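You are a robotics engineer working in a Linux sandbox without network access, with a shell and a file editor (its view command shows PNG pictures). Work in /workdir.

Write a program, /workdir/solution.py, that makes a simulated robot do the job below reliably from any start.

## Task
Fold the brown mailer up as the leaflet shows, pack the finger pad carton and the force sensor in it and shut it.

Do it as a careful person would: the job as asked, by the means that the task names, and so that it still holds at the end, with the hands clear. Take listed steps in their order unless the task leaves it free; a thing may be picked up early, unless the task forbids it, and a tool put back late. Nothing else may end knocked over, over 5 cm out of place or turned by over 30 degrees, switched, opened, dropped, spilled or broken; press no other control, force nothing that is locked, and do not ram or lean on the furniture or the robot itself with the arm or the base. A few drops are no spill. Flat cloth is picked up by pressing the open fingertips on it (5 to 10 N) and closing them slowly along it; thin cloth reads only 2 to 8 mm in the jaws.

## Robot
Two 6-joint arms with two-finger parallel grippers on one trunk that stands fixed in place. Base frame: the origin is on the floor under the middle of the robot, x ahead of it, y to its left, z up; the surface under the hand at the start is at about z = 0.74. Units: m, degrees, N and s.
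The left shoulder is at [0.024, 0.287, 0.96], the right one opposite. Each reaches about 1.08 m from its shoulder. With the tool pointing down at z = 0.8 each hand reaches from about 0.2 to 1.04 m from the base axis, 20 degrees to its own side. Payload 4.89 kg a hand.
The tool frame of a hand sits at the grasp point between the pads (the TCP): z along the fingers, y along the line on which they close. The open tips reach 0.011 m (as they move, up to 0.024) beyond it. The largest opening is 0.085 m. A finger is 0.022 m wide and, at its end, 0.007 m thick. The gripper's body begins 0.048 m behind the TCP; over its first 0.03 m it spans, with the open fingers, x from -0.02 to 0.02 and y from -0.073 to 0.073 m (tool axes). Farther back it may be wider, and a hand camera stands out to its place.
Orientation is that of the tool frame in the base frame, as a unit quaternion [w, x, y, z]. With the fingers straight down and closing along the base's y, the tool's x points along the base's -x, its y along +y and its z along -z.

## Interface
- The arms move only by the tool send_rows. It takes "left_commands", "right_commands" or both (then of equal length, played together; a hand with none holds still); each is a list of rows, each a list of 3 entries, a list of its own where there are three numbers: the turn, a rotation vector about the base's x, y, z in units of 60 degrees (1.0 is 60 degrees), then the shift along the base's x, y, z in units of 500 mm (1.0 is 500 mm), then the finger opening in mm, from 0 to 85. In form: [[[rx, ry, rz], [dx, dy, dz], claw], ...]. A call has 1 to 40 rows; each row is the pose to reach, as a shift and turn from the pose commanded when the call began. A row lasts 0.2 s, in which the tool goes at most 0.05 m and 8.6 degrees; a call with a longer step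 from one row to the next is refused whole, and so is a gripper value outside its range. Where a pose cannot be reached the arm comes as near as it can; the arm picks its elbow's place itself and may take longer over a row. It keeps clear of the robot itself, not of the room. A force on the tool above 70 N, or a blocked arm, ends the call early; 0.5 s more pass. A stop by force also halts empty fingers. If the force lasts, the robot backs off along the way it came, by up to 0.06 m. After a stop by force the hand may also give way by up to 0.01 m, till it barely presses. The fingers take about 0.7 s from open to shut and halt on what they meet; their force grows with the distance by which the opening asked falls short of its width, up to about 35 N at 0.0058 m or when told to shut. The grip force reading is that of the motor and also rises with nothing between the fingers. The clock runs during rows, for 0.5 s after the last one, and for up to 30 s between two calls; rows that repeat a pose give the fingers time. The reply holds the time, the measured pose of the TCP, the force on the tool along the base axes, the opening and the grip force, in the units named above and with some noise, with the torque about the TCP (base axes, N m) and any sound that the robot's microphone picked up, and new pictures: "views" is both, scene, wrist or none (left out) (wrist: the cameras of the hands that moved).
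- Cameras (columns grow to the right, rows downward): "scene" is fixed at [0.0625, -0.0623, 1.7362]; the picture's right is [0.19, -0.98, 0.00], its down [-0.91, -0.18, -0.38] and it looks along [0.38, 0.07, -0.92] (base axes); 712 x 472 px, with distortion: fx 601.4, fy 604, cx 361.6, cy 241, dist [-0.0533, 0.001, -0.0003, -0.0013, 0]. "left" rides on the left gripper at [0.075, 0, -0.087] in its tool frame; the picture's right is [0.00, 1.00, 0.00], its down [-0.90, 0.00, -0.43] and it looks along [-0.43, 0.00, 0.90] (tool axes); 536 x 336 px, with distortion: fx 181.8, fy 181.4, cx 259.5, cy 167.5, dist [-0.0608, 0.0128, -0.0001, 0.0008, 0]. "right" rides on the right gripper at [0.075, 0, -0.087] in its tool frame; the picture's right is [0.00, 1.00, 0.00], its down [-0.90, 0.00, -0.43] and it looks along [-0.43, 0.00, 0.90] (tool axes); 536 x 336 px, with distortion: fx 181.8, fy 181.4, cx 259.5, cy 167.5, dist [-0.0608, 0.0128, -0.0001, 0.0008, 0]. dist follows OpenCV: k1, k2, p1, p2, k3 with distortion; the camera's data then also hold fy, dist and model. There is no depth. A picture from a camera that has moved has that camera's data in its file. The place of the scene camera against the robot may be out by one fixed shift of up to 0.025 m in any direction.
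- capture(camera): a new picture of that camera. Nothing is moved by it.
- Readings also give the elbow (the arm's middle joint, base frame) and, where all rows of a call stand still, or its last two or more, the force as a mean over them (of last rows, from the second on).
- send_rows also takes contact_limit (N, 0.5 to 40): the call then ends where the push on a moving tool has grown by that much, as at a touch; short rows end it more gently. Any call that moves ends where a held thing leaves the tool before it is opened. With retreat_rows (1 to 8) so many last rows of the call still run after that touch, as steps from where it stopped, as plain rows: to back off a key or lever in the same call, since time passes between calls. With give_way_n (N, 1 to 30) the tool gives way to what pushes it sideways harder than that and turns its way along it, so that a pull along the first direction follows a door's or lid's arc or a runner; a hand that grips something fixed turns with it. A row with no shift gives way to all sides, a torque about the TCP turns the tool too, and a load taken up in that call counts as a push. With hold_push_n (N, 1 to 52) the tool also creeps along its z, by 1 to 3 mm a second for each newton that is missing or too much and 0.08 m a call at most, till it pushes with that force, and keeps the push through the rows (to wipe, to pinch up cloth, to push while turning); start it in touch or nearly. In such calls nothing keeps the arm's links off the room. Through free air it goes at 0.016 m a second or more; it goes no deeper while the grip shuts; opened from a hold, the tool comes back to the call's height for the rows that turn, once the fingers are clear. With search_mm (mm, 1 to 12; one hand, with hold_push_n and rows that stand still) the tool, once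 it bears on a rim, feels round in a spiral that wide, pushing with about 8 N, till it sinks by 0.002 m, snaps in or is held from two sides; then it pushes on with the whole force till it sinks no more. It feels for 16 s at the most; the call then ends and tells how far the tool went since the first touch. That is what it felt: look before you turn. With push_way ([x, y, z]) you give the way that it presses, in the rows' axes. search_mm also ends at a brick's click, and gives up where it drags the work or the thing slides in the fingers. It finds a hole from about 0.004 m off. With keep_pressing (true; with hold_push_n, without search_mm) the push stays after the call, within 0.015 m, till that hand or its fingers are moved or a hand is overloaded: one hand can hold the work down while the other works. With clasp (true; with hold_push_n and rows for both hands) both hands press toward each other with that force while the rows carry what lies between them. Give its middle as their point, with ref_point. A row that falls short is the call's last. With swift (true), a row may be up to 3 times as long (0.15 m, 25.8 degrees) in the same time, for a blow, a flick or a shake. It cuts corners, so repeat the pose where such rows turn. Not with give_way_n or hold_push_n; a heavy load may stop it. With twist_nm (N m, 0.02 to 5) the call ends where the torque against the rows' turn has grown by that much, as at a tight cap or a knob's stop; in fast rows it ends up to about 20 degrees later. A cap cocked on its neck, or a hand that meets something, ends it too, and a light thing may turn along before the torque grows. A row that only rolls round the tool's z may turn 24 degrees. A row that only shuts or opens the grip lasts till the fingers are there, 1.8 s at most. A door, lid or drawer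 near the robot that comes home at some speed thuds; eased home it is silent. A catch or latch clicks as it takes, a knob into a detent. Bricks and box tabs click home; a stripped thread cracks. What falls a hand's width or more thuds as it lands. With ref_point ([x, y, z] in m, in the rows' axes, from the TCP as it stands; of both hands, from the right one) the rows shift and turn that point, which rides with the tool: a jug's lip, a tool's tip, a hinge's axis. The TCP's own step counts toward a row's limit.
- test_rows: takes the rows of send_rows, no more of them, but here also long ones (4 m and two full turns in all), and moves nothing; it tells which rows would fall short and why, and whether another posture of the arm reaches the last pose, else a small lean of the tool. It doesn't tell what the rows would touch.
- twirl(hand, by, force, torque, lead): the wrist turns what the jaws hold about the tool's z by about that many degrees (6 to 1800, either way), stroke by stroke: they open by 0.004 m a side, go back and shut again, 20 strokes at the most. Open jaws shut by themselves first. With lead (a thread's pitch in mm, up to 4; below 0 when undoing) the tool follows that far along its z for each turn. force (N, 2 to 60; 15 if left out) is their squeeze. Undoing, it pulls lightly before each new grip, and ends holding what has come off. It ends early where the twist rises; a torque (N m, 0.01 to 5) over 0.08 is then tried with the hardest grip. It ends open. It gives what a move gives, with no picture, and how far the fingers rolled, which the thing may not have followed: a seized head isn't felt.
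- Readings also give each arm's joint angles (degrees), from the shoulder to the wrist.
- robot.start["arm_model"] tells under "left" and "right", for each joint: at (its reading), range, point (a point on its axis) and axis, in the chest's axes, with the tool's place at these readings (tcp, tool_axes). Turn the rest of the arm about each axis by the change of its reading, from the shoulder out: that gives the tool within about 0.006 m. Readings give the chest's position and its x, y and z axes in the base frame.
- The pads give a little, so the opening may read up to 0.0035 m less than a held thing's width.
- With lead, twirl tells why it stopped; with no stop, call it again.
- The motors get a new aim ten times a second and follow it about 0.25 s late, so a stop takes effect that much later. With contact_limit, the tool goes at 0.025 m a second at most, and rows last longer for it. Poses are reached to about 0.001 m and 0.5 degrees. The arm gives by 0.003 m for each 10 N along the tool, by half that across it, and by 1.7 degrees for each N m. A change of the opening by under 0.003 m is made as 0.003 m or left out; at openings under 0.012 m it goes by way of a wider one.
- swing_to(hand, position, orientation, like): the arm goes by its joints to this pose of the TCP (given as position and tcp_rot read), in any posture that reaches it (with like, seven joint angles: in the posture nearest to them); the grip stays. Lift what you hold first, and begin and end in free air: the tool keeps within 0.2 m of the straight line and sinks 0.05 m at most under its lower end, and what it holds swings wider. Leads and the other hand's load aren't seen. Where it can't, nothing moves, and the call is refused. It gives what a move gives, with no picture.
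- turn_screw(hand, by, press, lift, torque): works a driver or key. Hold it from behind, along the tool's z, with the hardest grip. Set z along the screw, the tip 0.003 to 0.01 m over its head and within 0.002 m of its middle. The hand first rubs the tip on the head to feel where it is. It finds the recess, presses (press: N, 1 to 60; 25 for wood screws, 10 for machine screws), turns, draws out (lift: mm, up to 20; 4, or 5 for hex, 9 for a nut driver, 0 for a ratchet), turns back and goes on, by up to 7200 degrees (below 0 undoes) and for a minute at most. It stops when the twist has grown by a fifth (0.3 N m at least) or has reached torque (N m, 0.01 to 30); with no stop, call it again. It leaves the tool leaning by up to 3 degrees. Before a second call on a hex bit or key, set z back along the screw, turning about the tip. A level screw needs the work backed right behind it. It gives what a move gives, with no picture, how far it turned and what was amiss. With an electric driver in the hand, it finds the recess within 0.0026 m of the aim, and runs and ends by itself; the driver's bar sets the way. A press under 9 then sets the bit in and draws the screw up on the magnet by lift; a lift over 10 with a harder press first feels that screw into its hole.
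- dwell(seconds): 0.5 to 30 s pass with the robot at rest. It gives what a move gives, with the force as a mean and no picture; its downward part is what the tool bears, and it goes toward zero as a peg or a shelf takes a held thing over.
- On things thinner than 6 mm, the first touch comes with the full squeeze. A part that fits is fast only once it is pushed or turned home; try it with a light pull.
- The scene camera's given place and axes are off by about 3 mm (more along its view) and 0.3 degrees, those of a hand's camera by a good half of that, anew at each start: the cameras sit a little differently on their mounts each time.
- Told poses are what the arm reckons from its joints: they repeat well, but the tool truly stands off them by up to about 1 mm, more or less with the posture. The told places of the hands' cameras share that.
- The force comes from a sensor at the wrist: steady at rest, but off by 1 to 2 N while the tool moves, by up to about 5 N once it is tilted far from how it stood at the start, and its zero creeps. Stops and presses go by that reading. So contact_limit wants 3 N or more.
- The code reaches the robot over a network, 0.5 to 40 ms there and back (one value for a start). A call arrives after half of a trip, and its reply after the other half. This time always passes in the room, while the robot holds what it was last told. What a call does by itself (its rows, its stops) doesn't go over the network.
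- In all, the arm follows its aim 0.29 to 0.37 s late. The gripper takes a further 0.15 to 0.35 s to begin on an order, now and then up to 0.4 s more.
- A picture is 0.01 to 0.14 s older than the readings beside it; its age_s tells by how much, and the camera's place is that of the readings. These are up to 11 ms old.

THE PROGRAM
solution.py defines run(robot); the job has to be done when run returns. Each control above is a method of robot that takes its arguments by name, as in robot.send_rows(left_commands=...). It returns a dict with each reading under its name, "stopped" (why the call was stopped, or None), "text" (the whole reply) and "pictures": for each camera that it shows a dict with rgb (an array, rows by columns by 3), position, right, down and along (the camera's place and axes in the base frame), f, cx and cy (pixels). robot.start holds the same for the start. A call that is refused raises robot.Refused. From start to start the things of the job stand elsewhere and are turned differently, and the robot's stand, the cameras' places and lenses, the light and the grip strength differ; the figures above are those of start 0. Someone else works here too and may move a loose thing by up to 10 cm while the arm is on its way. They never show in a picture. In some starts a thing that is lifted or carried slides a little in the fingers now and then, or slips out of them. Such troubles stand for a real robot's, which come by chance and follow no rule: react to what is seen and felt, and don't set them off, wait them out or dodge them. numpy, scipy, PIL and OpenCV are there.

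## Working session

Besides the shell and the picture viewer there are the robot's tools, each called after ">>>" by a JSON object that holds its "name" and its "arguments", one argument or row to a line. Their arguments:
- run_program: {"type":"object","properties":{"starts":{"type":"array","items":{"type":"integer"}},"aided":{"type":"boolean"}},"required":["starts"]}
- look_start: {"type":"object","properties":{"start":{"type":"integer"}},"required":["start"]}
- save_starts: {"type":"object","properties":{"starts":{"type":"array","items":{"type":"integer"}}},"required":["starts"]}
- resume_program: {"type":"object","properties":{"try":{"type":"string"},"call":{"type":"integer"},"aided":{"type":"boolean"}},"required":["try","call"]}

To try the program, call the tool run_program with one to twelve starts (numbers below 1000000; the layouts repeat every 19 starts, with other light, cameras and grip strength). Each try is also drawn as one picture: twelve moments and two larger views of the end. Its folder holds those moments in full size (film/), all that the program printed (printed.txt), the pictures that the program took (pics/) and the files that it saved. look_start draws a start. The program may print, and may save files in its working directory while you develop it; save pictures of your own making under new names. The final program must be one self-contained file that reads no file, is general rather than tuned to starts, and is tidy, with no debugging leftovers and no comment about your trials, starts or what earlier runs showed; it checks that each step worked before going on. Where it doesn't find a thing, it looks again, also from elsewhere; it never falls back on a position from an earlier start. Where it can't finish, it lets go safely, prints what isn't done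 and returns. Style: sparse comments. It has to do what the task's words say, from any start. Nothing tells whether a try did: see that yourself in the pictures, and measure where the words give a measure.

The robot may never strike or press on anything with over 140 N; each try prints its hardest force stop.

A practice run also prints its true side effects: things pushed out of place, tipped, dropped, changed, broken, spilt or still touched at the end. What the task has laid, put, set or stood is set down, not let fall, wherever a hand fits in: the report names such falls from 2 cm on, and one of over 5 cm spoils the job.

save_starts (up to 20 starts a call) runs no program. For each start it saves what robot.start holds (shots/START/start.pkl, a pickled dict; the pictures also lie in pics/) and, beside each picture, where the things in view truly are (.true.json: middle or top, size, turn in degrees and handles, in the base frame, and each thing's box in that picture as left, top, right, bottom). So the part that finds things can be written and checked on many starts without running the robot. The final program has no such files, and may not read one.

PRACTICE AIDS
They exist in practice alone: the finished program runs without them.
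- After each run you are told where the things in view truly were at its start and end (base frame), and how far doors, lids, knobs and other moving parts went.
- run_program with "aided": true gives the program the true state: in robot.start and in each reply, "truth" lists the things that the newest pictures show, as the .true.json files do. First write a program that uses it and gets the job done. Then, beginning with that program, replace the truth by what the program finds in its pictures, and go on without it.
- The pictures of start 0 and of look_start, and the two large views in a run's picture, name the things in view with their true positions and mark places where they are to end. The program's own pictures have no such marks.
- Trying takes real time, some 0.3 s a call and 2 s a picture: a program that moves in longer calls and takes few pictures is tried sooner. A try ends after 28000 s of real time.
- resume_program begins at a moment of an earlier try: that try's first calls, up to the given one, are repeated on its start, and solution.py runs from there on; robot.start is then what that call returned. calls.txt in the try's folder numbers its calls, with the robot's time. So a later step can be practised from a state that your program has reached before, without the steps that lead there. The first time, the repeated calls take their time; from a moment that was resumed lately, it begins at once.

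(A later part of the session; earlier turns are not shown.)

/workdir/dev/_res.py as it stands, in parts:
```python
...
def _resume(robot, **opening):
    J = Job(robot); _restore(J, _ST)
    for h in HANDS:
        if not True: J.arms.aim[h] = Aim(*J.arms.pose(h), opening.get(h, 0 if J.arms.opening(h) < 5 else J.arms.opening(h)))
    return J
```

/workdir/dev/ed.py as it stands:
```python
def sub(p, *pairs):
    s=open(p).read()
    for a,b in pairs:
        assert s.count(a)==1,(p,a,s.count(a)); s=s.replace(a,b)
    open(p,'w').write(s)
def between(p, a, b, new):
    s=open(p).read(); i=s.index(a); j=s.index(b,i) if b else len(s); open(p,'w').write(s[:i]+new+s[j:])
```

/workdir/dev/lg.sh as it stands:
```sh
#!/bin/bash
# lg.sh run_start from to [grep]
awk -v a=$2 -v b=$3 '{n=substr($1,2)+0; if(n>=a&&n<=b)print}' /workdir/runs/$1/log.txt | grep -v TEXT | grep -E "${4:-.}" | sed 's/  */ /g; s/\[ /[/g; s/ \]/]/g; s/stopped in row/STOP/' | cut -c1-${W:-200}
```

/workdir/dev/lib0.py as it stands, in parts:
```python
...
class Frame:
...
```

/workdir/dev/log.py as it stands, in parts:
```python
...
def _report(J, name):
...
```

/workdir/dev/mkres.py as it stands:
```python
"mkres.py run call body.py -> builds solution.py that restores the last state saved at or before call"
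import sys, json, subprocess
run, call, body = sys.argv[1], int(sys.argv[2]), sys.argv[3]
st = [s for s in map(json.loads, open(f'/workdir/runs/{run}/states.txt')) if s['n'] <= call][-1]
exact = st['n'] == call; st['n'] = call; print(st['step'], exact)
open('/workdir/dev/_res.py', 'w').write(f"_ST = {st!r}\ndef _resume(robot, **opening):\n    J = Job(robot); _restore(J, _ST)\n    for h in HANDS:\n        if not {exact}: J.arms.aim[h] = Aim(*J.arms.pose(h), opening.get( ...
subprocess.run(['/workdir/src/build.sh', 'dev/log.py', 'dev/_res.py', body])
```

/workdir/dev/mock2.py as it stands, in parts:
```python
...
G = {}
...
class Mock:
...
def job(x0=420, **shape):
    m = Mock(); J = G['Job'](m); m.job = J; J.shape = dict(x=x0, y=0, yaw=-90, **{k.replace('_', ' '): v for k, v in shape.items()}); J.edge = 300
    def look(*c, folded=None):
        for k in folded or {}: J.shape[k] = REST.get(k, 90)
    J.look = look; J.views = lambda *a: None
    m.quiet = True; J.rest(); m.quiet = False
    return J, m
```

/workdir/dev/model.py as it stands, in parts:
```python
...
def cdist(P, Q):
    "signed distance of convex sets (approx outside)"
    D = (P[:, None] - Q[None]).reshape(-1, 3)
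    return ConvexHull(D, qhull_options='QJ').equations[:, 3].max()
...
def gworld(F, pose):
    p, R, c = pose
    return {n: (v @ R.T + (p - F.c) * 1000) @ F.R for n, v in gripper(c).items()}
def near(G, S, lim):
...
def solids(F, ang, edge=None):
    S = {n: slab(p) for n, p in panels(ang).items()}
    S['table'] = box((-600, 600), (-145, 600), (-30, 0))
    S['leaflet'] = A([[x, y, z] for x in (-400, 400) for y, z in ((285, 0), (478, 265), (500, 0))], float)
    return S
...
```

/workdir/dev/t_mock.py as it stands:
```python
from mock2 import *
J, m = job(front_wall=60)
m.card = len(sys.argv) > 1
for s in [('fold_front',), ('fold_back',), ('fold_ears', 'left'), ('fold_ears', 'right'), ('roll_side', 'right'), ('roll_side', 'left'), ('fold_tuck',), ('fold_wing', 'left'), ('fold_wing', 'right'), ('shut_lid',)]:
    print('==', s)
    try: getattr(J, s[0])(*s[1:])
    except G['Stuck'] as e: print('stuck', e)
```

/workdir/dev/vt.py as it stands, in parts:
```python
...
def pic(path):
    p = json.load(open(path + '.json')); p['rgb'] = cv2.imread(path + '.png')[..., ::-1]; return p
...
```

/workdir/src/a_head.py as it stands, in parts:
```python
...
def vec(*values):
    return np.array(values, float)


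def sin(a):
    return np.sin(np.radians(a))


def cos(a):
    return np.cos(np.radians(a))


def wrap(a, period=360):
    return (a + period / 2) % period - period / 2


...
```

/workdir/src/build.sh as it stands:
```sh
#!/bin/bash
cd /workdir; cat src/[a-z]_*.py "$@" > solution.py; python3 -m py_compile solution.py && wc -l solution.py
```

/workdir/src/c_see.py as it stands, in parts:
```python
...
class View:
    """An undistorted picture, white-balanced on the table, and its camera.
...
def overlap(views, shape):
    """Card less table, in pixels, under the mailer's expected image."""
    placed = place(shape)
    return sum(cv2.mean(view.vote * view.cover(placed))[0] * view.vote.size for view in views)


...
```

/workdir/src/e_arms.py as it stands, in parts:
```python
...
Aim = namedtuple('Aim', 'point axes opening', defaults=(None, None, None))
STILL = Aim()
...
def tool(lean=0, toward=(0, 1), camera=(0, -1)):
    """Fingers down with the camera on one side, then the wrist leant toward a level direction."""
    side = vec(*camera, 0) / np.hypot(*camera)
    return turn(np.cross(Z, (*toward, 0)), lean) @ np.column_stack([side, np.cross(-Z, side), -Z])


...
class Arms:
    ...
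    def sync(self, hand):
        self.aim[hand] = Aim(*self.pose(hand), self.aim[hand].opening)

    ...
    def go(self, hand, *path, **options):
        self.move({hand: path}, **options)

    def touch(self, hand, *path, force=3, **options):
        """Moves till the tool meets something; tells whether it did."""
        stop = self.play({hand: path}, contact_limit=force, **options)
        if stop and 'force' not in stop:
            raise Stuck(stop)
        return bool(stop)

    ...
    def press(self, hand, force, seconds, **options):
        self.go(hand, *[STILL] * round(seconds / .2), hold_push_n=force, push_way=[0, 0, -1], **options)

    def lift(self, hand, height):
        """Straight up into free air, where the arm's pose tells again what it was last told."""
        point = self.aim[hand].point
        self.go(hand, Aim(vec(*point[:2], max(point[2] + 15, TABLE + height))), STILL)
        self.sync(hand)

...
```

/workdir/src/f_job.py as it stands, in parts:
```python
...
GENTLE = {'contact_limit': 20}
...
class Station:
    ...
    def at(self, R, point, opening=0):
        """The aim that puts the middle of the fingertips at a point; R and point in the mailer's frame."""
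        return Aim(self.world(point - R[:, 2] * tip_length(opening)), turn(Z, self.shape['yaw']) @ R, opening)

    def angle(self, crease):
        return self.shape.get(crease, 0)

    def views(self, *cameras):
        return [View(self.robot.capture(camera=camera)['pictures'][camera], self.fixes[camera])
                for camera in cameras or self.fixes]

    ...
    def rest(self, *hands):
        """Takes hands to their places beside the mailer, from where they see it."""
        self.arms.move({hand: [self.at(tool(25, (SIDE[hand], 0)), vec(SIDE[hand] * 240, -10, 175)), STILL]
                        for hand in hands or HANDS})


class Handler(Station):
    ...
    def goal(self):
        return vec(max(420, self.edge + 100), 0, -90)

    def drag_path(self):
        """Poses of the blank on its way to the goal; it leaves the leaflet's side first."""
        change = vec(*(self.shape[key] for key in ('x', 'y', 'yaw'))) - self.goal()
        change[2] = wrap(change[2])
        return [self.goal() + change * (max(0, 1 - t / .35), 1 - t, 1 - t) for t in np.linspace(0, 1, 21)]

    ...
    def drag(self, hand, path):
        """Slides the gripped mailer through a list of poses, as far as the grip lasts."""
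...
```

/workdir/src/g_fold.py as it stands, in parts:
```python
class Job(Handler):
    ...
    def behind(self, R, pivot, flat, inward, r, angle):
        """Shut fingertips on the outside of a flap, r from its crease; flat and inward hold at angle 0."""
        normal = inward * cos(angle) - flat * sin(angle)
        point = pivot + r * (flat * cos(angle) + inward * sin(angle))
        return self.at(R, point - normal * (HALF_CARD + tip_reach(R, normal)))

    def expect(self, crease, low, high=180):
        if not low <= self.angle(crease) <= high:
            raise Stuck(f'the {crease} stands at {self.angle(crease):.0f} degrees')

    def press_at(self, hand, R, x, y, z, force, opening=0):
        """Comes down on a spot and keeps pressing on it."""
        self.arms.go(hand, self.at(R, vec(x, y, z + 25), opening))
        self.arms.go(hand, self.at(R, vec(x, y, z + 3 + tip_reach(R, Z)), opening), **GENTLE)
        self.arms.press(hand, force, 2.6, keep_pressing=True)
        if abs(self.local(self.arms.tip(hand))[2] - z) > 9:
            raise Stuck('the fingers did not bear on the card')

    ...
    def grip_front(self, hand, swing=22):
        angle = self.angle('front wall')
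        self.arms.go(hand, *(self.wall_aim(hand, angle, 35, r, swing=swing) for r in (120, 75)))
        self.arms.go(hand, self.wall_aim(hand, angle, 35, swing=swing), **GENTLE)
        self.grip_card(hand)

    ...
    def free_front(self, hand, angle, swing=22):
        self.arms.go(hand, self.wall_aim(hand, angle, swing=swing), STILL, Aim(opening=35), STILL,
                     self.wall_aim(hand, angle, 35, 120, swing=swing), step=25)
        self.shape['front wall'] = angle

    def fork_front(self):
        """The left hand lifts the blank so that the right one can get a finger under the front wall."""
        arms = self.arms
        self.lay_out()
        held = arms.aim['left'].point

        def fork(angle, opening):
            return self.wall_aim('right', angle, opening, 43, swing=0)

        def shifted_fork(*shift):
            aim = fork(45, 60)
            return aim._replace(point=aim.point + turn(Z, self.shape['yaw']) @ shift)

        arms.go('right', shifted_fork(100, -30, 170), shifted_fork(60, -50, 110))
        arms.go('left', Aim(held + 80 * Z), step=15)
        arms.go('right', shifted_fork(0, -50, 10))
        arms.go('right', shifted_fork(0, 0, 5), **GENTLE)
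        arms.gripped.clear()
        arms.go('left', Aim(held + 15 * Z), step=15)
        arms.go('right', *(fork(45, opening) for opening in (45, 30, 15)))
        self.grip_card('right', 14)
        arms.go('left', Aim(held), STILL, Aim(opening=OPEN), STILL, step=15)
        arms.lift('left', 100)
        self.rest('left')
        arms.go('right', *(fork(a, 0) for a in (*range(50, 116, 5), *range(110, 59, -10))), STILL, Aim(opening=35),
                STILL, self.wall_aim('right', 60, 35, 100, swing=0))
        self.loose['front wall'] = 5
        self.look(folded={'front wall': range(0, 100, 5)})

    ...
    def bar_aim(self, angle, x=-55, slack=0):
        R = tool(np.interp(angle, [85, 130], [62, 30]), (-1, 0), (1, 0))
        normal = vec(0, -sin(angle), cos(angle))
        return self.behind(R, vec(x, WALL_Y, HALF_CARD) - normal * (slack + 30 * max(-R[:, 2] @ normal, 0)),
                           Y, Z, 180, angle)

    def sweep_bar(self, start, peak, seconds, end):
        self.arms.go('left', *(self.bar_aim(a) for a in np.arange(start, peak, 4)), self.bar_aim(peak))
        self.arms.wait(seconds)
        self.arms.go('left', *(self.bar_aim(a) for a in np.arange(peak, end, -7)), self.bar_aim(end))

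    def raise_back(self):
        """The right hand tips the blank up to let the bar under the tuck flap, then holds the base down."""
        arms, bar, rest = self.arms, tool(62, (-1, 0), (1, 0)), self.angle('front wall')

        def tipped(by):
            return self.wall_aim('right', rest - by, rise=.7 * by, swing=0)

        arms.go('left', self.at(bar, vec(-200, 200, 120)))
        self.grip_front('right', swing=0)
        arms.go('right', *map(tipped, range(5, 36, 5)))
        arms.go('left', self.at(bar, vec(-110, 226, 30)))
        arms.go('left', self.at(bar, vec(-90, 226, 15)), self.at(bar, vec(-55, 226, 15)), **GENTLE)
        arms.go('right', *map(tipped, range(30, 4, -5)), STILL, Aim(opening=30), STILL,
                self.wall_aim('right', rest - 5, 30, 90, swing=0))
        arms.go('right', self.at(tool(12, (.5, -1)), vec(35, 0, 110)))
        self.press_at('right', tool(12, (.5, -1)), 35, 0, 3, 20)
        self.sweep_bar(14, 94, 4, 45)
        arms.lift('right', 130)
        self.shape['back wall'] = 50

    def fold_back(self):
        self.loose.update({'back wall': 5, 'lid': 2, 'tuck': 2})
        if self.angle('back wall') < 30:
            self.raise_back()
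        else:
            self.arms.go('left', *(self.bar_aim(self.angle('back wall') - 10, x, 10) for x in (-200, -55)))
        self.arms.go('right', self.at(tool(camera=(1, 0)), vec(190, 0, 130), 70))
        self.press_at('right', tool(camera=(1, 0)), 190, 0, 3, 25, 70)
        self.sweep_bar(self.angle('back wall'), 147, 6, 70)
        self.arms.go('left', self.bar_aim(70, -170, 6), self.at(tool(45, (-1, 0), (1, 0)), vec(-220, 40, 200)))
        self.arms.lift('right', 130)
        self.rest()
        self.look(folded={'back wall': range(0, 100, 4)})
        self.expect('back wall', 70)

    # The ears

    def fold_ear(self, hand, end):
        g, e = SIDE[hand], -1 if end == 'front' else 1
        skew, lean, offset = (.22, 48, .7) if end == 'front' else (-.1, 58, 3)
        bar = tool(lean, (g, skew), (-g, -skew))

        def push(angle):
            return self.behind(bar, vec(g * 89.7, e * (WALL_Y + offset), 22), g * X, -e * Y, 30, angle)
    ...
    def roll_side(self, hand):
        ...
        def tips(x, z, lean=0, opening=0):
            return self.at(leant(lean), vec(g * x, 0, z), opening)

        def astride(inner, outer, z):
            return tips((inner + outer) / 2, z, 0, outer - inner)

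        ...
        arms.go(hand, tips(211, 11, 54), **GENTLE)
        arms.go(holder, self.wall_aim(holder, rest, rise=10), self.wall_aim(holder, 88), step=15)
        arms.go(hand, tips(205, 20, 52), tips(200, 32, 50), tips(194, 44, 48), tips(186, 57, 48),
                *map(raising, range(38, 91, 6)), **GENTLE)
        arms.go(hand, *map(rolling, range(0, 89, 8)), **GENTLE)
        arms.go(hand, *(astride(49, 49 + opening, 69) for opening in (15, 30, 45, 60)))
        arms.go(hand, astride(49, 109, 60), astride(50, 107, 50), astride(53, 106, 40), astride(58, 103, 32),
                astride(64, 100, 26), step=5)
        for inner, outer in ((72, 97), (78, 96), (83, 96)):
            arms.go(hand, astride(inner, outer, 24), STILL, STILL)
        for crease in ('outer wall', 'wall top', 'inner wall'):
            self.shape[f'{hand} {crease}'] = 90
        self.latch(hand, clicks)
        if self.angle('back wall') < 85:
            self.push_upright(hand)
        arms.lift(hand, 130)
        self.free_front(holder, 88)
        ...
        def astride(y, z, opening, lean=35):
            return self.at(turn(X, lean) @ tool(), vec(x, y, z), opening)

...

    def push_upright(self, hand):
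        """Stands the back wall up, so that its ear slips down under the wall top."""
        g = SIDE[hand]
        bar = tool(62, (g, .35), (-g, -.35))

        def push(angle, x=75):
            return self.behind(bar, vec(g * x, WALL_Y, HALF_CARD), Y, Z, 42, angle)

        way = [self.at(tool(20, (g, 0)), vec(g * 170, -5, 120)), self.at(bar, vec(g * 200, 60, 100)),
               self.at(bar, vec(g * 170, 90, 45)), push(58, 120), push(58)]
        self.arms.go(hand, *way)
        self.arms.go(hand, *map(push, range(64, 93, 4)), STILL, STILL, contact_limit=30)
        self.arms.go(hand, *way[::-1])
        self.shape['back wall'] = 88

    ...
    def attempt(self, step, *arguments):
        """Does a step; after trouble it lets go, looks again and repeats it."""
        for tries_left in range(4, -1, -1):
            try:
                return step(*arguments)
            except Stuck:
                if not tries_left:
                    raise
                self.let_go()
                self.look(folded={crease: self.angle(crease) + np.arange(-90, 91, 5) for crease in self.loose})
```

```bash
cd /workdir && cat > /tmp/e.py <<'EOF'
exec(open('/workdir/dev/ed.py').read())
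p='/workdir/src/g_fold.py'
between(p, "        for inner, outer in ((72, 97)", "    def push_upright", '''        for inner, outer in ((72, 97), (78, 96)):
            arms.go(hand, astride(inner, outer, 26), STILL, STILL)
        for _ in range(4):
            for inner, outer in ((83, 96), (86.5, 93.5)):
                arms.go(hand, astride(inner, outer, 26), STILL, STILL)
            arms.touch(hand, astride(86.5, 93.5, 7), force=38)
            arms.go(hand, Aim(opening=20), STILL, STILL, astride(78, 98, 26))
            if arms.clicks > clicks:
                break
        arms.go(hand, tips(90, 30, 0, 30), STILL, tips(90, 85, 0, 30))
        for crease in ('outer wall', 'wall top', 'inner wall'):
            self.shape[f'{hand} {crease}'] = 90
        if self.angle('back wall') < 85:
            self.push_upright(hand)
        arms.go(hand, tips(88, 85, 10))
        arms.go(hand, tips(88, 72, 10), **GENTLE)
        arms.press(hand, 20, 2.4)
        arms.lift(hand, 130)
        self.free_front(holder, 88)
        self.rest()
        self.look(folded={f'{hand} outer wall': range(0, 91, 5)})
        self.expect(f'{hand} outer wall', 85)

''')
between(p, "        arms.lift('right', 130)\n        self.shape['back wall'] = 50", "    # The ears", '''        arms.lift('right', 130)
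        self.rest('right')
        self.shape['back wall'] = 48
        self.look('right', 'scene')

    def fold_back(self):
        self.loose.update({'back wall': 5, 'lid': 2, 'tuck': 2})
        if self.angle('back wall') < 30:
            self.raise_back()
        else:
            self.arms.go('left', *(self.bar_aim(self.angle('back wall') - 10, x, 10) for x in (-200, -55)))
        R = tool(20, (1, 0), (1, 0))
        self.arms.go('right', self.at(R, vec(190, 0, 120), 56))
        self.press_at('right', R, 162, 0, 3, 35, 56)
        self.sweep_bar(self.angle('back wall'), 147, 6, 70)
        self.arms.go('left', self.bar_aim(70, -170, 6), self.at(tool(45, (-1, 0), (1, 0)), vec(-220, 40, 200)))
        self.arms.lift('right', 130)
        self.rest()
        self.look(folded={'back wall': range(0, 100, 4)})
        self.expect('back wall', 70)

''')
sub(p, ('''    def fork_front(self):''', '''    def bring_back(self):
        """Slides the mailer to its place by the front wall if it has strayed."""
        for _ in range(4):
            if self.angle('front wall') < 35 or (np.abs(self.drag_path()[0] - self.goal()) < (15, 30, 6)).all():
                return
            hand = 'left' if wrap(self.shape['yaw'] + 90) < -25 else 'right'
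            self.grip_front(hand)
            self.drag(hand, self.drag_path()[::4])
            self.free_front(hand, self.angle('front wall'))
            self.rest()
            self.look()

    def fork_front(self):'''), ('''            try:
                return step(*arguments)''', '''            try:
                self.bring_back()
                return step(*arguments)'''))
EOF
python3 /tmp/e.py; cd dev; python3 t_mock.py 1 | sed -n '/fold_back/,/fold_ears/p' | head -30; cd ..; cat > dev/x.py <<'EOF'
def run(robot):
    J = _resume(robot)
    try:
        J.loose.update({'back wall': 5, 'lid': 2, 'tuck': 2}); J.shape['back wall'] = 48
        J.arms.sync('right'); J.rest('right'); J.look('right', 'scene')
        _w = J.arms.wait
        def w(s): _w(s); J.views(); _report(J, 'peak')
        J.arms.wait = w
        J.raise_back = lambda: J.shape.update({'back wall': 48}); J.shape['back wall'] = 0
        J.fold_back()
    except Stuck as e: print('stuck', e)
EOF
python3 dev/mkres.py 037_start7 70 dev/x.py;  W=250 dev/lg.sh 037_start7 40 64 "look|>|raise"
```

```text
== ('fold_back',)
grip_card:31 < grip_front:38 n=2 R fw -2 pad+@0
raise_back:126 < fold_back:142 n=7 R fw -6 pad-@0
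raise_back:128 < fold_back:142 n=2 L tf 2 pad+@1; L table 5 pad+@1
raise_back:129 < fold_back:142 n=11 R fw -6 pad-@5
press_at:17 < raise_back:132 n=1 R base 3 pad-@0
press_at:17 < fold_back:147 n=1 R riw 3 pad-@0
sweep_bar:113 < fold_back:148 n=26 L tf -16 pad+@1
== ('fold_ears', 'left')
1342 solution.py
raise_back  False
[43 75s] look [416.2 -1.2 -90.1] fw=52.4 agree 0.71 doubt [0.2 0.2 0.1 0.3] fits 1 | ERR [-1. 0. 0.2] z0 t0 fw=52.2
[54 101s] look [415.5 -1.9 -90.5] fw=81.4 agree 0.63 doubt [0.1 0.2 0.1 0.3] fits 1 | ERR [-1.3 0.1 0.1] z0 t0 
[54 101s] > fold_back 
[54 101s] > raise_back 
[55 105s] raise_back 960 s 16 l [-200.4 200.1 119.7] o0.0 F[-0.1 1.7 -1.4] r [239.4 -8.2 174.7] o0.0 F[1.6 -1. 0.8] 
[59 116s] raise_back 962 s 7 l [-200.4 200.1 119.8] o0.0 F[-0.3 1.8 -1.3] r [28.2 -71.6 51.8] o2.9 F[0.2 0.6 -0.5] 
[60 117s] raise_back 963 s 4 l [-109.9 226. 30.4] o0.0 F[0.2 1.5 -1.3] r [28.3 -71.4 51.7] o2.9 F[-0.3 0.5 -0.6] 
[61 120s] raise_back 964 s 2 l [-56.7 227.3 15.4] o0.0 F[5.4 6.1 -1.] r [30.3 -72.9 50.6] o3.2 F[-5.5 -4.1 -1.1] 
[62 124s] raise_back 965 s 11 l [-55. 226.3 15.1] o0.0 F[-0.3 1.4 -1.4] r [28.4 -67.9 89.8] o30.0 F[0. 0.3 -0.8] 
[63 127s] raise_back 967 s 13 l [-55. 226.4 15.] o0.0 F[-0.3 1.2 -1.5] r [34.7 -0.3 109.8] o0.0 F[0. -0.5 0.] 
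```

>>> {"name": "resume_program", "arguments": {
  "try": "037_start7",
  "call": 70,
  "aided": true
}}

```text
start 7: the program ran to its end; ended at 182 s after 20 calls; force stops 0; side effects: none; picture: runs/039_start7/film.png
truly, at the start (base frame, m): brown mailer middle [0.472, 0.091, 0.741], turned -96.0 degrees; finger pad carton middle [0.645, -0.217, 0.749], turned 154.0 degrees; brown mailer inside top [0.476, 0.091, 0.743], turned -96.0 degrees; force sensor middle [0.596, 0.273, 0.749], turned 17.0 degrees; brown mailer right inner wall middle [0.451, -0.102, 0.741], turned to -0.0 degrees (shut 90.0, open 0.0); brown mailer right wall top middle [0.454, -0.068, 0.741], turned to -0.0 degrees (shut 90.0, open 0.0); brown mailer right back ear middle [0.536, -0.027, 0.741], turned to 0.0 degrees (shut 90.0, open 0.0); brown mailer right outer wall middle [0.458, -0.033, 0.741], turned to -0.0 degrees (shut 90.0, open 0.0); brown mailer right lid wing middle [0.613, -0.03, 0.741], turned to 0.0 degrees (shut 90.0, open 0.0); brown mailer left inner wall middle [0.493, 0.284, 0.741], turned to -0.0 degrees (shut 90.0, open 0.0); brown mailer left wall top middle [0.489, 0.25, 0.741], turned to -0.0 degrees (shut 90.0, open 0.0); brown mailer right front ear middle [0.384, -0.01, 0.741], turned to -0.0 degrees (shut 90.0, open 0.0); brown mailer left back ear middle [0.56, 0.192, 0.741], turned to 0.0 degrees (shut 90.0, open 0.0); brown mailer left outer wall middle [0.485, 0.215, 0.741], turned to -0.0 degrees (shut 90.0, open 0.0); brown mailer left lid wing middle [0.636, 0.178, 0.741], turned to 0.0 degrees (shut 90.0, open 0.0); pen pot middle [0.848, 0.63, 0.789], turned -90.0 degrees
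truly, at the end (base frame, m): brown mailer middle [0.415, -0.007, 0.742], turned -93.0 degrees; finger pad carton middle [0.645, -0.217, 0.749], turned 154.0 degrees; brown mailer inside top [0.419, -0.007, 0.743], turned -93.0 degrees; force sensor middle [0.596, 0.273, 0.749], turned 17.0 degrees; brown mailer right lid wing middle [0.475, -0.115, 0.847], turned to 0.2 degrees (shut 90.0, open 0.0); brown mailer left lid wing middle [0.486, 0.094, 0.847], turned to 0.2 degrees (shut 90.0, open 0.0); brown mailer left inner wall middle [0.425, 0.186, 0.742], turned to 0.8 degrees (shut 90.0, open 0.0); brown mailer right inner wall middle [0.404, -0.201, 0.742], turned to 1.3 degrees (shut 90.0, open 0.0); brown mailer left wall top middle [0.424, 0.152, 0.742], turned to 0.7 degrees (shut 90.0, open 0.0); brown mailer right wall top middle [0.406, -0.167, 0.742], turned to -1.3 degrees (shut 90.0, open 0.0); brown mailer left front ear middle [0.369, 0.106, 0.771], turned to -1.1 degrees (shut 90.0, open 0.0); brown mailer right front ear middle [0.357, -0.114, 0.771], turned to -1.1 degrees (shut 90.0, open 0.0); brown mailer left back ear middle [0.473, 0.1, 0.771], turned to -1.1 degrees (shut 90.0, open 0.0); brown mailer right back ear middle [0.461, -0.12, 0.771], turned to -1.1 degrees (shut 90.0, open 0.0); brown mailer left outer wall middle [0.422, 0.118, 0.741], turned to 0.0 degrees (shut 90.0, open 0.0); brown mailer right outer wall middle [0.408, -0.132, 0.742], turned to 0.1 degrees (shut 90.0, open 0.0)
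truly, parts that move: brown mailer right inner wall turns from 90 (shut) to 0 (open) degrees: -0 at the start, -0 to 1.5 on the way, 1.3 at the end; brown mailer right wall top turns from 90 (shut) to 0 (open) degrees: -0 at the start, -1.3 to 1.1 on the way, -1.3 at the end; brown mailer right back ear turns from 90 (shut) to 0 (open) degrees: 0 at the start, -4.3 to 0.1 on the way, -1.1 at the end; brown mailer right outer wall turns from 90 (shut) to 0 (open) degrees: -0 at the start, -0.6 to 1.8 on the way, 0.1 at the end; brown mailer right lid wing turns from 90 (shut) to 0 (open) degrees: 0 at the start, 0 to 0.2 on the way, 0.2 at the end; brown mailer left inner wall turns from 90 (shut) to 0 (open) degrees: -0 at the start, -5.5 to 2.9 on the way, 0.8 at the end; brown mailer left wall top turns from 90 (shut) to 0 (open) degrees: -0 at the start, -5 to 2.3 on the way, 0.7 at the end; brown mailer right front ear turns from 90 (shut) to 0 (open) degrees: -0 at the start, -6 to -0 on the way, -1.1 at the end
```

```bash
cd /workdir && W=330 dev/lg.sh 039_start7 70 120 ; for s in 8 13 14 2; do W=170 dev/lg.sh 037_start$s 0 400 "raise_back 96[2345]" | head -4; done
```

```text
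[71 149s] rest 683 s 7 l [-55.4 190. 111.9] o0.0 F[-0.1 1.6 -1.2] r [239.6 -10.4 175.7] o0.0 F[1.6 -1.3 0.5] 
[73 149s] look right scene [413.9 -7.1 -93.1] fw=81.9 bw=46.2 l=0.7 t=-0.1 agree 0.68 doubt [0.2 0.2 0.1 0.3 0.6 1.1 1.5] fits 1 | ERR [-1. 0. 0.1] z-0 t0 bw=46.4
[73 149s] > fold_back 
[74 152s] fold_back 997 s 12 l [-69.1 188.7 111.9] o0.0 F[-0.3 1.6 -0.9] r [189.7 -0.5 120.8] o56.9 F[1.4 -1.7 0.9] 
[75 154s] press_at 867 s 3 l [-69.2 188.7 111.9] o0.0 F[-0.3 1.8 -1.6] r [162.2 -0.2 29.2] o56.9 F[1.5 -1.4 1.2] 
[76 155s] press_at 868 s 1 l [-69.1 188.8 111.9] o0.0 F[-0.4 1.6 -1.5] r [162.1 0.2 10.4] o56.9 F[1.1 -1.2 1.] 
[77 158s] press_at 869 s 13 l [-69.3 188.4 112.2] o0.0 F[-0.5 2.2 -1.4] r [161.8 0.9 5.5] o58.8 F[-1.4 -1.5 34.3] 
[78 164s] sweep_bar 964 s 26 l [-55. -99. 109.5] o0.0 F[1.2 1. 0.7] r [161.8 0.9 5.5] o58.8 F[-1.4 -1.7 33.9] 
[79 171s] sweep_bar 965 d l [-55.2 -99.3 109.] o0.0 F[-0.4 0.9 1.3] r [161.8 0.9 5.5] o58.8 F[-1. -1.2 33.9] 
[82 171s] peak [413.9 -7.1 -93.1] fw=81.9 bw=48.0 l=0.7 t=-0.1 | ERR [-0.7 0. 0.1] z0 t0 bw=137.7 fw=81.1 lbe=-4.3 l=12.6 rbe=-4.3 tf=2.5
[83 174s] sweep_bar 966 s 12 l [-54.9 123. 165.9] o0.0 F[-0.8 1.6 -1.2] r [161.8 1. 5.5] o58.8 F[-1.2 -1.3 34.] 
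[84 176s] fold_back 1000 s 6 l [-220.3 40.2 199.8] o0.0 F[-0.4 0.4 -0.6] r [161.8 0.9 5.5] o58.3 F[-0.6 -1.6 33.9] 
[85 177s] fold_back 1001 s 4 l [-219.7 39.8 200.3] o0.0 F[0.1 1. -1.1] r [161.6 -0.6 92.8] o56.9 F[1. -1. 0.2] STOP 3 (right hand): the held thing left the tool; the commanded pose is now the
[86 178s] fold_back 1001 s 2 l [-219.9 39.9 200.2] o0.0 F[-0.1 0.7 -0.9] r [161.5 0.8 111.9] o55.9 F[1.2 -1.3 0.1] 
[87 182s] rest 683 s 15 l [-239.9 -9.6 174.6] o0.0 F[0.1 0.6 0.2] r [239.9 -9.5 174.8] o0.0 F[1.7 -1.5 0.4] 
[90 182s] look [413.4 -7.1 -93.] fw=81.8 bw=78.3 l=2.3 t=-0.0 agree 0.60 doubt [0.2 0.2 0.1 0.3 0.4 0.8 0.9] fits 1 | ERR [-1.3 -0.1 0.1] z0 t0 
[107 174s] raise_back 962 s 7 l [-200.3 199.7 120.4] o0.0 F[2.2 -2.4 -3.8] r [27.9 -71.2 52.2] o2.7 F[1.4 -2.7 -0.5] 
[108 176s] raise_back 963 s 4 l [-110.4 226. 30.3] o0.0 F[2.2 -2.2 -3.3] r [28.1 -71.3 52.5] o2.7 F[1.2 -2.3 -0.5] 
[109 179s] raise_back 964 s 2 l [-56.8 227. 16.] o0.0 F[7.9 3.1 -3.1] r [30.4 -73.1 51.5] o3.1 F[-4.5 -7.8 -0.3] 
[110 183s] raise_back 965 s 11 l [-55.4 225.7 15.7] o0.0 F[3. -2.2 -3.9] r [28. -68.4 90.3] o30.0 F[-0.1 -1.1 0.3] 
[73 138s] raise_back 962 s 7 l [-200.2 199.2 119.6] o0.0 F[0.1 0.3 -0.9] r [28. -71.3 52.4] o2.8 F[-0.2 0.6 1.4] 
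[74 139s] raise_back 963 s 4 l [-109.7 225.9 30.2] o0.0 F[0.2 0.2 -0.8] r [28.1 -71.2 52.3] o2.8 F[-0.1 0.5 1.8] 
[75 142s] raise_back 964 s 2 l [-57. 226.6 15.4] o0.0 F[6. 6.7 -0.3] r [30.6 -73.1 51.] o3.2 F[-6.5 -5.5 1.1] 
[76 146s] raise_back 965 s 11 l [-55.1 225.4 14.7] o0.0 F[-0.2 0.7 -1.1] r [27.6 -67.6 89.8] o30.0 F[0.6 0.1 0.7] 
[85 140s] raise_back 962 s 7 l [-200. 200.5 119.8] o0.0 F[4.7 3.6 3.1] r [27.7 -71.9 51.6] o2.9 F[-0.3 -0.1 -0.8] 
[86 142s] raise_back 963 s 4 l [-109.8 225.8 29.9] o0.0 F[4.8 3.7 3.] r [27.8 -71.8 52.] o2.9 F[-0.2 -0.2 -0.7] 
[87 145s] raise_back 964 s 2 l [-56.4 227.6 15.8] o0.0 F[10.4 8.3 3.2] r [30. -73.9 50.8] o3.2 F[-5.6 -4.4 -1.1] 
[88 148s] raise_back 965 s 11 l [-55. 226.7 14.8] o0.0 F[4.8 3.1 2.6] r [27.9 -68.6 89.6] o30.0 F[0.4 0.4 -0.3] 
[85 150s] raise_back 962 s 7 l [-200. 199.9 119.9] o0.0 F[-2.8 -1.1 0.2] r [28.3 -70.5 52.7] o2.7 F[0.4 -0.7 -0.2] 
[86 151s] raise_back 963 s 4 l [-110.2 225.7 29.8] o0.0 F[-2.7 -0.9 1.] r [28.2 -70.5 52.6] o2.7 F[0.8 -0.8 -0.3] 
[87 154s] raise_back 964 s 2 l [-56.3 226.7 15.4] o0.0 F[2.7 5. 0.1] r [30.9 -72.5 51.7] o3.2 F[-4.8 -7. -0.6] 
[88 158s] raise_back 965 s 11 l [-54.7 225.6 14.8] o0.0 F[-2.4 -0.8 0.2] r [29.1 -66.5 90.2] o30.0 F[0.1 -1.4 -0.4] 
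```

```bash
cd /workdir && cat > /tmp/m.py <<'EOF'
import sys; sys.path.insert(0,'/workdir/dev')
from mock2 import *
J, m = job(front_wall=82)
X,Y,Z=np.eye(3); tool=G['tool']; vec=G['vec']; sin=G['sin']; cos=G['cos']
F = M.Frame((.42,0),-90)
for r in (180,186,190):
  print('r',r)
  for a in (6,10,14,22,30,45,60,75,90,110,130,147):
    R = tool(np.interp(a, [85, 130], [62, 30]), (-1, 0), (1, 0)); n = vec(0, -sin(a), cos(a))
    aim = J.behind(R, vec(-55, 46.4, 1.5) - n * (30 * max(-R[:, 2] @ n, 0)), Y, Z, r, max(a,14))
    best=None
    for b in np.arange(a-6,a+14,.5):
        S = M.solids(F, {'fw':82,'bw':b}); Gw = M.gworld(F,(aim.point/1000,aim.axes,0))
        d = min(M.cdist(v,S['tf']) for k,v in Gw.items() if k[:3] in('pad','fol'))
        if b>a-6 and d>=0 and prev<0: best=(b, M.near(Gw,{k:S[k] for k in('llw','l')},20)); break
        prev=d
    print(a,best)
EOF
python3 /tmp/m.py
```

```text
r 180
6 (np.float64(15.0), {'l': ('fol+', 11), 'llw': ('out+', 13)})
10 (np.float64(15.0), {'l': ('out+', 12), 'llw': ('out+', 14)})
14 (np.float64(15.0), {'llw': ('out+', 15), 'l': ('out+', 12)})
22 (np.float64(23.0), {'llw': ('out+', 18), 'l': ('out+', 15)})
30 (np.float64(31.5), {'l': ('out+', 19)})
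45 (np.float64(46.5), {})
60 (np.float64(61.5), {})
75 (np.float64(76.5), {})
90 (np.float64(91.5), {'l': ('pad-', 18)})
110 (np.float64(110.5), {})
130 (np.float64(130.5), {})
147 (np.float64(147.5), {'l': ('pad-', 18)})
r 186
6 (np.float64(15.0), {'llw': ('out+', 19), 'l': ('out+', 14)})
10 (np.float64(15.0), {'l': ('out+', 14), 'llw': ('out+', 20)})
14 (np.float64(15.0), {'l': ('out+', 15)})
22 (np.float64(23.0), {'l': ('out+', 19)})
30 (np.float64(31.5), {})
45 (np.float64(46.5), {})
60 (np.float64(61.5), {})
75 (np.float64(76.5), {})
90 (np.float64(91.5), {})
110 (np.float64(110.5), {})
130 (np.float64(130.5), {})
147 (np.float64(147.5), {})
r 190
6 (np.float64(15.0), {'l': ('out+', 17)})
10 (np.float64(15.0), {'l': ('out+', 17)})
14 (np.float64(15.0), {'l': ('out+', 18)})
22 (np.float64(23.0), {})
30 (np.float64(31.0), {})
45 (np.float64(46.0), {})
60 (np.float64(61.0), {})
75 (np.float64(76.0), {})
90 (np.float64(91.5), {})
110 (np.float64(110.5), {})
130 (np.float64(130.5), {})
147 (np.float64(147.5), {})
```

```bash
cd /workdir && cat > dev/x.py <<'EOF'
def run(robot):
    J = _resume(robot); arms = J.arms; bar = tool(62, (-1, 0), (1, 0))
    arms.aim['right'] = arms.aim['right']._replace(opening=0)
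    J.views(); _report(J, 'tipped'); print({k: v for k, v in J.robot.T.items() if 'tuck' in k or 'left lid' in k})
    for y in (235, 226):
        for x, z in ((-110, 30), (-90, 15), (-70, 15), (-62, 15), (-55, 15)):
            arms.go('left', J.at(bar, vec(x, y, z)), STILL, STILL, **GENTLE)
        J.views(); _report(J, 'in')
        arms.go('left', J.at(bar, vec(-100, y, 15)), **GENTLE)
EOF
python3 dev/mkres.py 037_start7 60 dev/x.py
```

```text
1340 solution.py
raise_back  False
```

>>> {"name": "resume_program", "arguments": {
  "try": "037_start7",
  "call": 60,
  "aided": true
}}

```text
start 7: the program ran to its end; ended at 140 s after 21 calls; force stops 0; side effects: spares mailer front is still touched; picture: runs/040_start7/film.png
truly, at the start (base frame, m): brown mailer middle [0.472, 0.091, 0.741], turned -96.0 degrees; finger pad carton middle [0.645, -0.217, 0.749], turned 154.0 degrees; brown mailer inside top [0.476, 0.091, 0.743], turned -96.0 degrees; force sensor middle [0.596, 0.273, 0.749], turned 17.0 degrees; brown mailer right inner wall middle [0.451, -0.102, 0.741], turned to -0.0 degrees (shut 90.0, open 0.0); brown mailer right wall top middle [0.454, -0.068, 0.741], turned to -0.0 degrees (shut 90.0, open 0.0); brown mailer right back ear middle [0.536, -0.027, 0.741], turned to 0.0 degrees (shut 90.0, open 0.0); brown mailer right outer wall middle [0.458, -0.033, 0.741], turned to -0.0 degrees (shut 90.0, open 0.0); brown mailer right lid wing middle [0.613, -0.03, 0.741], turned to 0.0 degrees (shut 90.0, open 0.0); brown mailer left inner wall middle [0.493, 0.284, 0.741], turned to -0.0 degrees (shut 90.0, open 0.0); brown mailer left wall top middle [0.489, 0.25, 0.741], turned to -0.0 degrees (shut 90.0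, open 0.0); brown mailer right front ear middle [0.384, -0.01, 0.741], turned to -0.0 degrees (shut 90.0, open 0.0); brown mailer left back ear middle [0.56, 0.192, 0.741], turned to 0.0 degrees (shut 90.0, open 0.0); brown mailer left outer wall middle [0.485, 0.215, 0.741], turned to -0.0 degrees (shut 90.0, open 0.0); brown mailer left lid wing middle [0.636, 0.178, 0.741], turned to 0.0 degrees (shut 90.0, open 0.0); pen pot middle [0.848, 0.63, 0.789], turned -90.0 degrees
truly, at the end (base frame, m): brown mailer middle [0.415, -0.003, 0.771], turned -92.0 degrees; finger pad carton middle [0.645, -0.217, 0.749], turned 154.0 degrees; brown mailer inside top [0.419, -0.004, 0.773], turned -92.0 degrees; force sensor middle [0.596, 0.273, 0.749], turned 17.0 degrees; brown mailer front wall middle [0.348, -0.001, 0.788], turned to 53.4 degrees (shut 90.0, open 0.0); brown mailer left lid wing middle [0.571, 0.097, 0.787], turned to 1.3 degrees (shut 90.0, open 0.0); brown mailer right front ear middle [0.345, -0.111, 0.789], turned to -1.1 degrees (shut 90.0, open 0.0); brown mailer tuck flap middle [0.641, -0.01, 0.797], turned to 0.1 degrees (shut 90.0, open 0.0); brown mailer right outer wall middle [0.412, -0.128, 0.773], turned to 0.0 degrees (shut 90.0, open 0.0); brown mailer left front ear middle [0.352, 0.109, 0.785], turned to -1.1 degrees (shut 90.0, open 0.0); brown mailer lid middle [0.569, -0.008, 0.789], turned to 0.0 degrees (shut 90.0, open 0.0); brown mailer left back ear middle [0.495, 0.105, 0.778], turned to 0.0 degrees (shut 90.0, open 0.0); brown mailer right wall top middle [0.411, -0.163, 0.773], turned to 0.8 degrees (shut 90.0, open 0.0); brown mailer back wall middle [0.493, -0.006, 0.78], turned to -0.0 degrees (shut 90.0, open 0.0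); brown mailer left outer wall middle [0.419, 0.121, 0.769], turned to -0.0 degrees (shut 90.0, open 0.0); brown mailer right back ear middle [0.488, -0.116, 0.781], turned to 0.1 degrees (shut 90.0, open 0.0)
truly, parts that move: brown mailer right inner wall turns from 90 (shut) to 0 (open) degrees: -0 at the start, -0 to 0.9 on the way, 0.8 at the end; brown mailer right wall top turns from 90 (shut) to 0 (open) degrees: -0 at the start, -0 to 1.1 on the way, 0.8 at the end; brown mailer right back ear turns from 90 (shut) to 0 (open) degrees: 0 at the start, 0 to 0.1 on the way, 0.1 at the end; brown mailer right outer wall turns from 90 (shut) to 0 (open) degrees: -0 at the start, -0.6 to 1.8 on the way, 0 at the end; brown mailer right lid wing turns from 90 (shut) to 0 (open) degrees: 0 at the start, 0 to 0.2 on the way, 0.2 at the end; brown mailer left inner wall turns from 90 (shut) to 0 (open) degrees: -0 at the start, -5.5 to 2.9 on the way, 0.8 at the end; brown mailer left wall top turns from 90 (shut) to 0 (open) degrees: -0 at the start, -5 to 2.3 on the way, 0.7 at the end; brown mailer right front ear turns from 90 (shut) to 0 (open) degrees: -0 at the start, -6 to -0 on the way, -1.1 at the end
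{'brown mailer left lid wing': {'name': 'brown mailer left lid wing', 'centre': [0.569, 0.101, 0.786], 'handles': [[0.578, 0.124, 0.787]], 'moves': 'turns', 'axis': [0.99, -0.01, 0.1], 'pivot': [0.568, 0.079, 0.786], 'now': 0.2, 'shut_open': [90.0, 0.0]}, 'brown mailer tuck flap': {'name': 'brown mailer tuck flap', 'centre': [0.641, -0.004, 0.793], 'handles': [[0.661, -0.005, 0.795]], 'moves': 'turns', 'axis': [-0.01, -1.0, 0.0], 'pivot': [0.613, -0.004, 0.79], 'now': 0.1, 'shut_open': [90.0, 0.0]}}
```

```bash
cd /workdir && W=250 dev/lg.sh 040_start7 60 120 ; ls runs/040_start7/pics | grep png | tail -9
```

```text
[63 0s] tipped [415.5 -1.9 -90.5] fw=81.4 | ERR [0.5 0.1 0.5] z30 t6 fw=52.4
[64 119s] s 3 l [-110.3 235. 30.] o0.0 F[-0.8 1.3 -1.1] r [28.1 -71.6 51.6] o2.9 F[0.2 0.6 -0.3] 
[65 121s] s 3 l [-90.4 234.8 14.6] o0.0 F[-0.1 1.6 -1.2] r [28.1 -71.6 51.6] o2.9 F[-0.2 0.6 -0.5] 
[66 123s] s 3 l [-70. 234.8 15.4] o0.0 F[0. 1.7 -1.3] r [28.1 -71.6 51.6] o2.9 F[0.3 0.5 -0.4] 
[67 124s] s 3 l [-61.8 234.7 14.8] o0.0 F[0.2 1.3 -1.3] r [28.1 -71.6 51.6] o2.9 F[-0.2 0.5 -0.5] 
[68 126s] s 3 l [-55.5 234.9 14.7] o0.0 F[-0.3 1.9 -1.6] r [28. -71.6 51.6] o2.9 F[0. 0.6 -0.6] 
[71 126s] in [415.5 -1.9 -90.5] fw=81.4 | ERR [0.5 -0.9 0.5] z30 t6 fw=52.4
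[72 128s] s 2 l [-99.6 234.6 14.8] o0.0 F[0.2 0.6 -1.6] r [28. -71.6 51.6] o2.9 F[-0.1 0.7 -0.5] 
[73 130s] s 3 l [-110.1 225.7 29.7] o0.0 F[-0.2 1.4 -1.6] r [28.1 -71.6 51.6] o2.9 F[0. 0.8 -0.4] 
[74 132s] s 3 l [-90.5 226. 15.] o0.0 F[0.1 1.5 -1.2] r [28.1 -71.6 51.6] o2.9 F[-0.2 0.6 -0.7] 
[75 134s] s 3 l [-70.3 225.4 14.7] o0.0 F[0. 1.7 -1.6] r [28.1 -71.6 51.6] o2.9 F[-0.1 0.6 -0.6] 
[76 136s] s 3 l [-62.9 226.4 15.] o0.0 F[2.7 4.8 -1.] r [29.6 -72.2 51.2] o3.2 F[-3.2 -2.4 -0.6] 
[77 137s] s 3 l [-56.8 226.6 15.7] o0.0 F[5.2 6.7 -0.8] r [30.5 -73.4 50.9] o3.2 F[-6.3 -4.3 -0.8] 
[80 137s] in [415.5 -1.9 -90.5] fw=81.4 | ERR [2.5 5.1 2.5] z28 t7 fw=54.5 llw=2.6
[81 140s] s 2 l [-99.8 225.5 15.] o0.0 F[0.2 1.2 -1.5] r [28.2 -71.6 51.7] o2.9 F[-0.4 0.9 -0.7] 
078_scene.png
079_left.png
080_right.png
087_scene.png
088_left.png
089_right.png
097_scene.png
098_left.png
099_right.png
```

```bash
cd /workdir && cat > /tmp/e.py <<'EOF'
exec(open('/workdir/dev/ed.py').read())
p='/workdir/src/g_fold.py'
sub(p, ("                           Y, Z, 180, angle)", "                           Y, Z, np.interp(angle, [30, 90], [189, 180]), angle)"),
 ("vec(-110, 226, 30)", "vec(-110, 237, 30)"), ("vec(-90, 226, 15)), self.at(bar, vec(-55, 226, 15))", "vec(-90, 237, 15)), self.at(bar, vec(-55, 237, 15))"))
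EOF
python3 /tmp/e.py
cat >> dev/vt.py <<'EOF'
def looks(run):
    "[(call, [views], state after)] for each run of captures in a try"
    files = sorted(f[:-4] for f in glob.glob(f'/workdir/runs/{run}/pics/*.png') if not f.split('/')[-1].startswith('000'))
    calls = [l.split() for l in open(f'/workdir/runs/{run}/calls.txt') if 'capture' in l]
    n = [int(c[0].rstrip(':')) for c in calls]; n = n[-len(files):]
    ST = [json.loads(l) for l in open(f'/workdir/runs/{run}/states.txt')]; out = []
    for k, f in zip(n, files):
        if not out or out[-1][0] != k - 1: out.append([k, []])
        out[-1][0] = k; out[-1][1].append(f)
    return [(k, fs, next((s for s in ST if s['n'] >= k), ST[-1])) for k, fs in out]
def mkviews(fs, st): return [View(pic(f), vec(*st['fixes'][f.split('_')[-1]])) for f in fs]
EOF
head -3 runs/037_start13/calls.txt; cat > /tmp/t.py <<'EOF'
exec(open('/workdir/dev/vt.py').read())
for run in ('037_start13','037_start2'):
  for k, fs, st in looks(run):
    if st['step'].split()[0] in ('fold_ears','roll_side') and len(fs)==3:
        V = mkviews(fs, st); print(run, k, st['step'])
        if st['step']=='roll_side left': continue
        for e in ('left front','left back','right front','right back'):
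            o = vec(*(overlap(V, {**st['shape'], e+' ear': a}) for a in range(0,106,15))); print('  ', e, (o-o.max()).round())
EOF
python3 /tmp/t.py
```

```text
1 3.5 s send_rows
2 3.5 s capture
3 3.5 s capture
037_start13 98 fold_ears left
   left front [  0. -51. -45. -44. -43. -43. -42. -42.]
   left back [   0. -197. -424. -545. -573. -581. -583. -569.]
   right front [  0. -48. -41. -36. -33. -29. -29. -27.]
   right back [   0. -153. -371. -510. -526. -536. -541. -541.]
037_start13 116 fold_ears right
   left front [-12.  -6.  -1.   0.   0.   0.   0.   0.]
   left back [-780. -593. -390. -199. -131.  -71.    0.  -29.]
   right front [-9. -1.  0.  0.  0.  0.  0.  0.]
   right back [   0. -121. -333. -544. -607. -622. -623. -611.]
037_start13 134 roll_side right
   left front [-7. -1.  0.  0.  0.  0.  0.  0.]
   left back [-818. -624. -417. -231. -146.  -73.    0.  -38.]
   right front [-17.  -2.   0.   0.   0.   0.   0.   0.]
   right back [-812. -621. -423. -231. -144.  -75.    0.  -41.]
037_start13 163 roll_side left
037_start2 110 fold_ears left
   left front [-7. -7. -2. -1.  0.  0.  0.  0.]
   left back [   0. -176. -392. -544. -551. -550. -542. -530.]
   right front [-6. -5. -1.  0.  0.  0.  0.  0.]
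   right back [   0. -171. -389. -530. -553. -554. -552. -536.]
037_start2 128 fold_ears right
   left front [-15.  -4.   0.   0.   0.   0.   0.   0.]
   left back [-810. -597. -386. -192. -133.  -71.    0.  -38.]
   right front [-7. -3.  0.  0.  0.  0.  0.  0.]
   right back [   0. -128. -361. -584. -657. -686. -679. -659.]
037_start2 146 roll_side right
   left front [-13.  -1.   0.   0.   0.   0.   0.   0.]
   left back [-752. -548. -339. -156. -112.  -58.    0.  -23.]
   right front [-8. -4.  0.  0.  0.  0.  0.  0.]
   right back [-775. -565. -359. -178. -115.  -62.    0.  -19.]
037_start2 174 roll_side left
```

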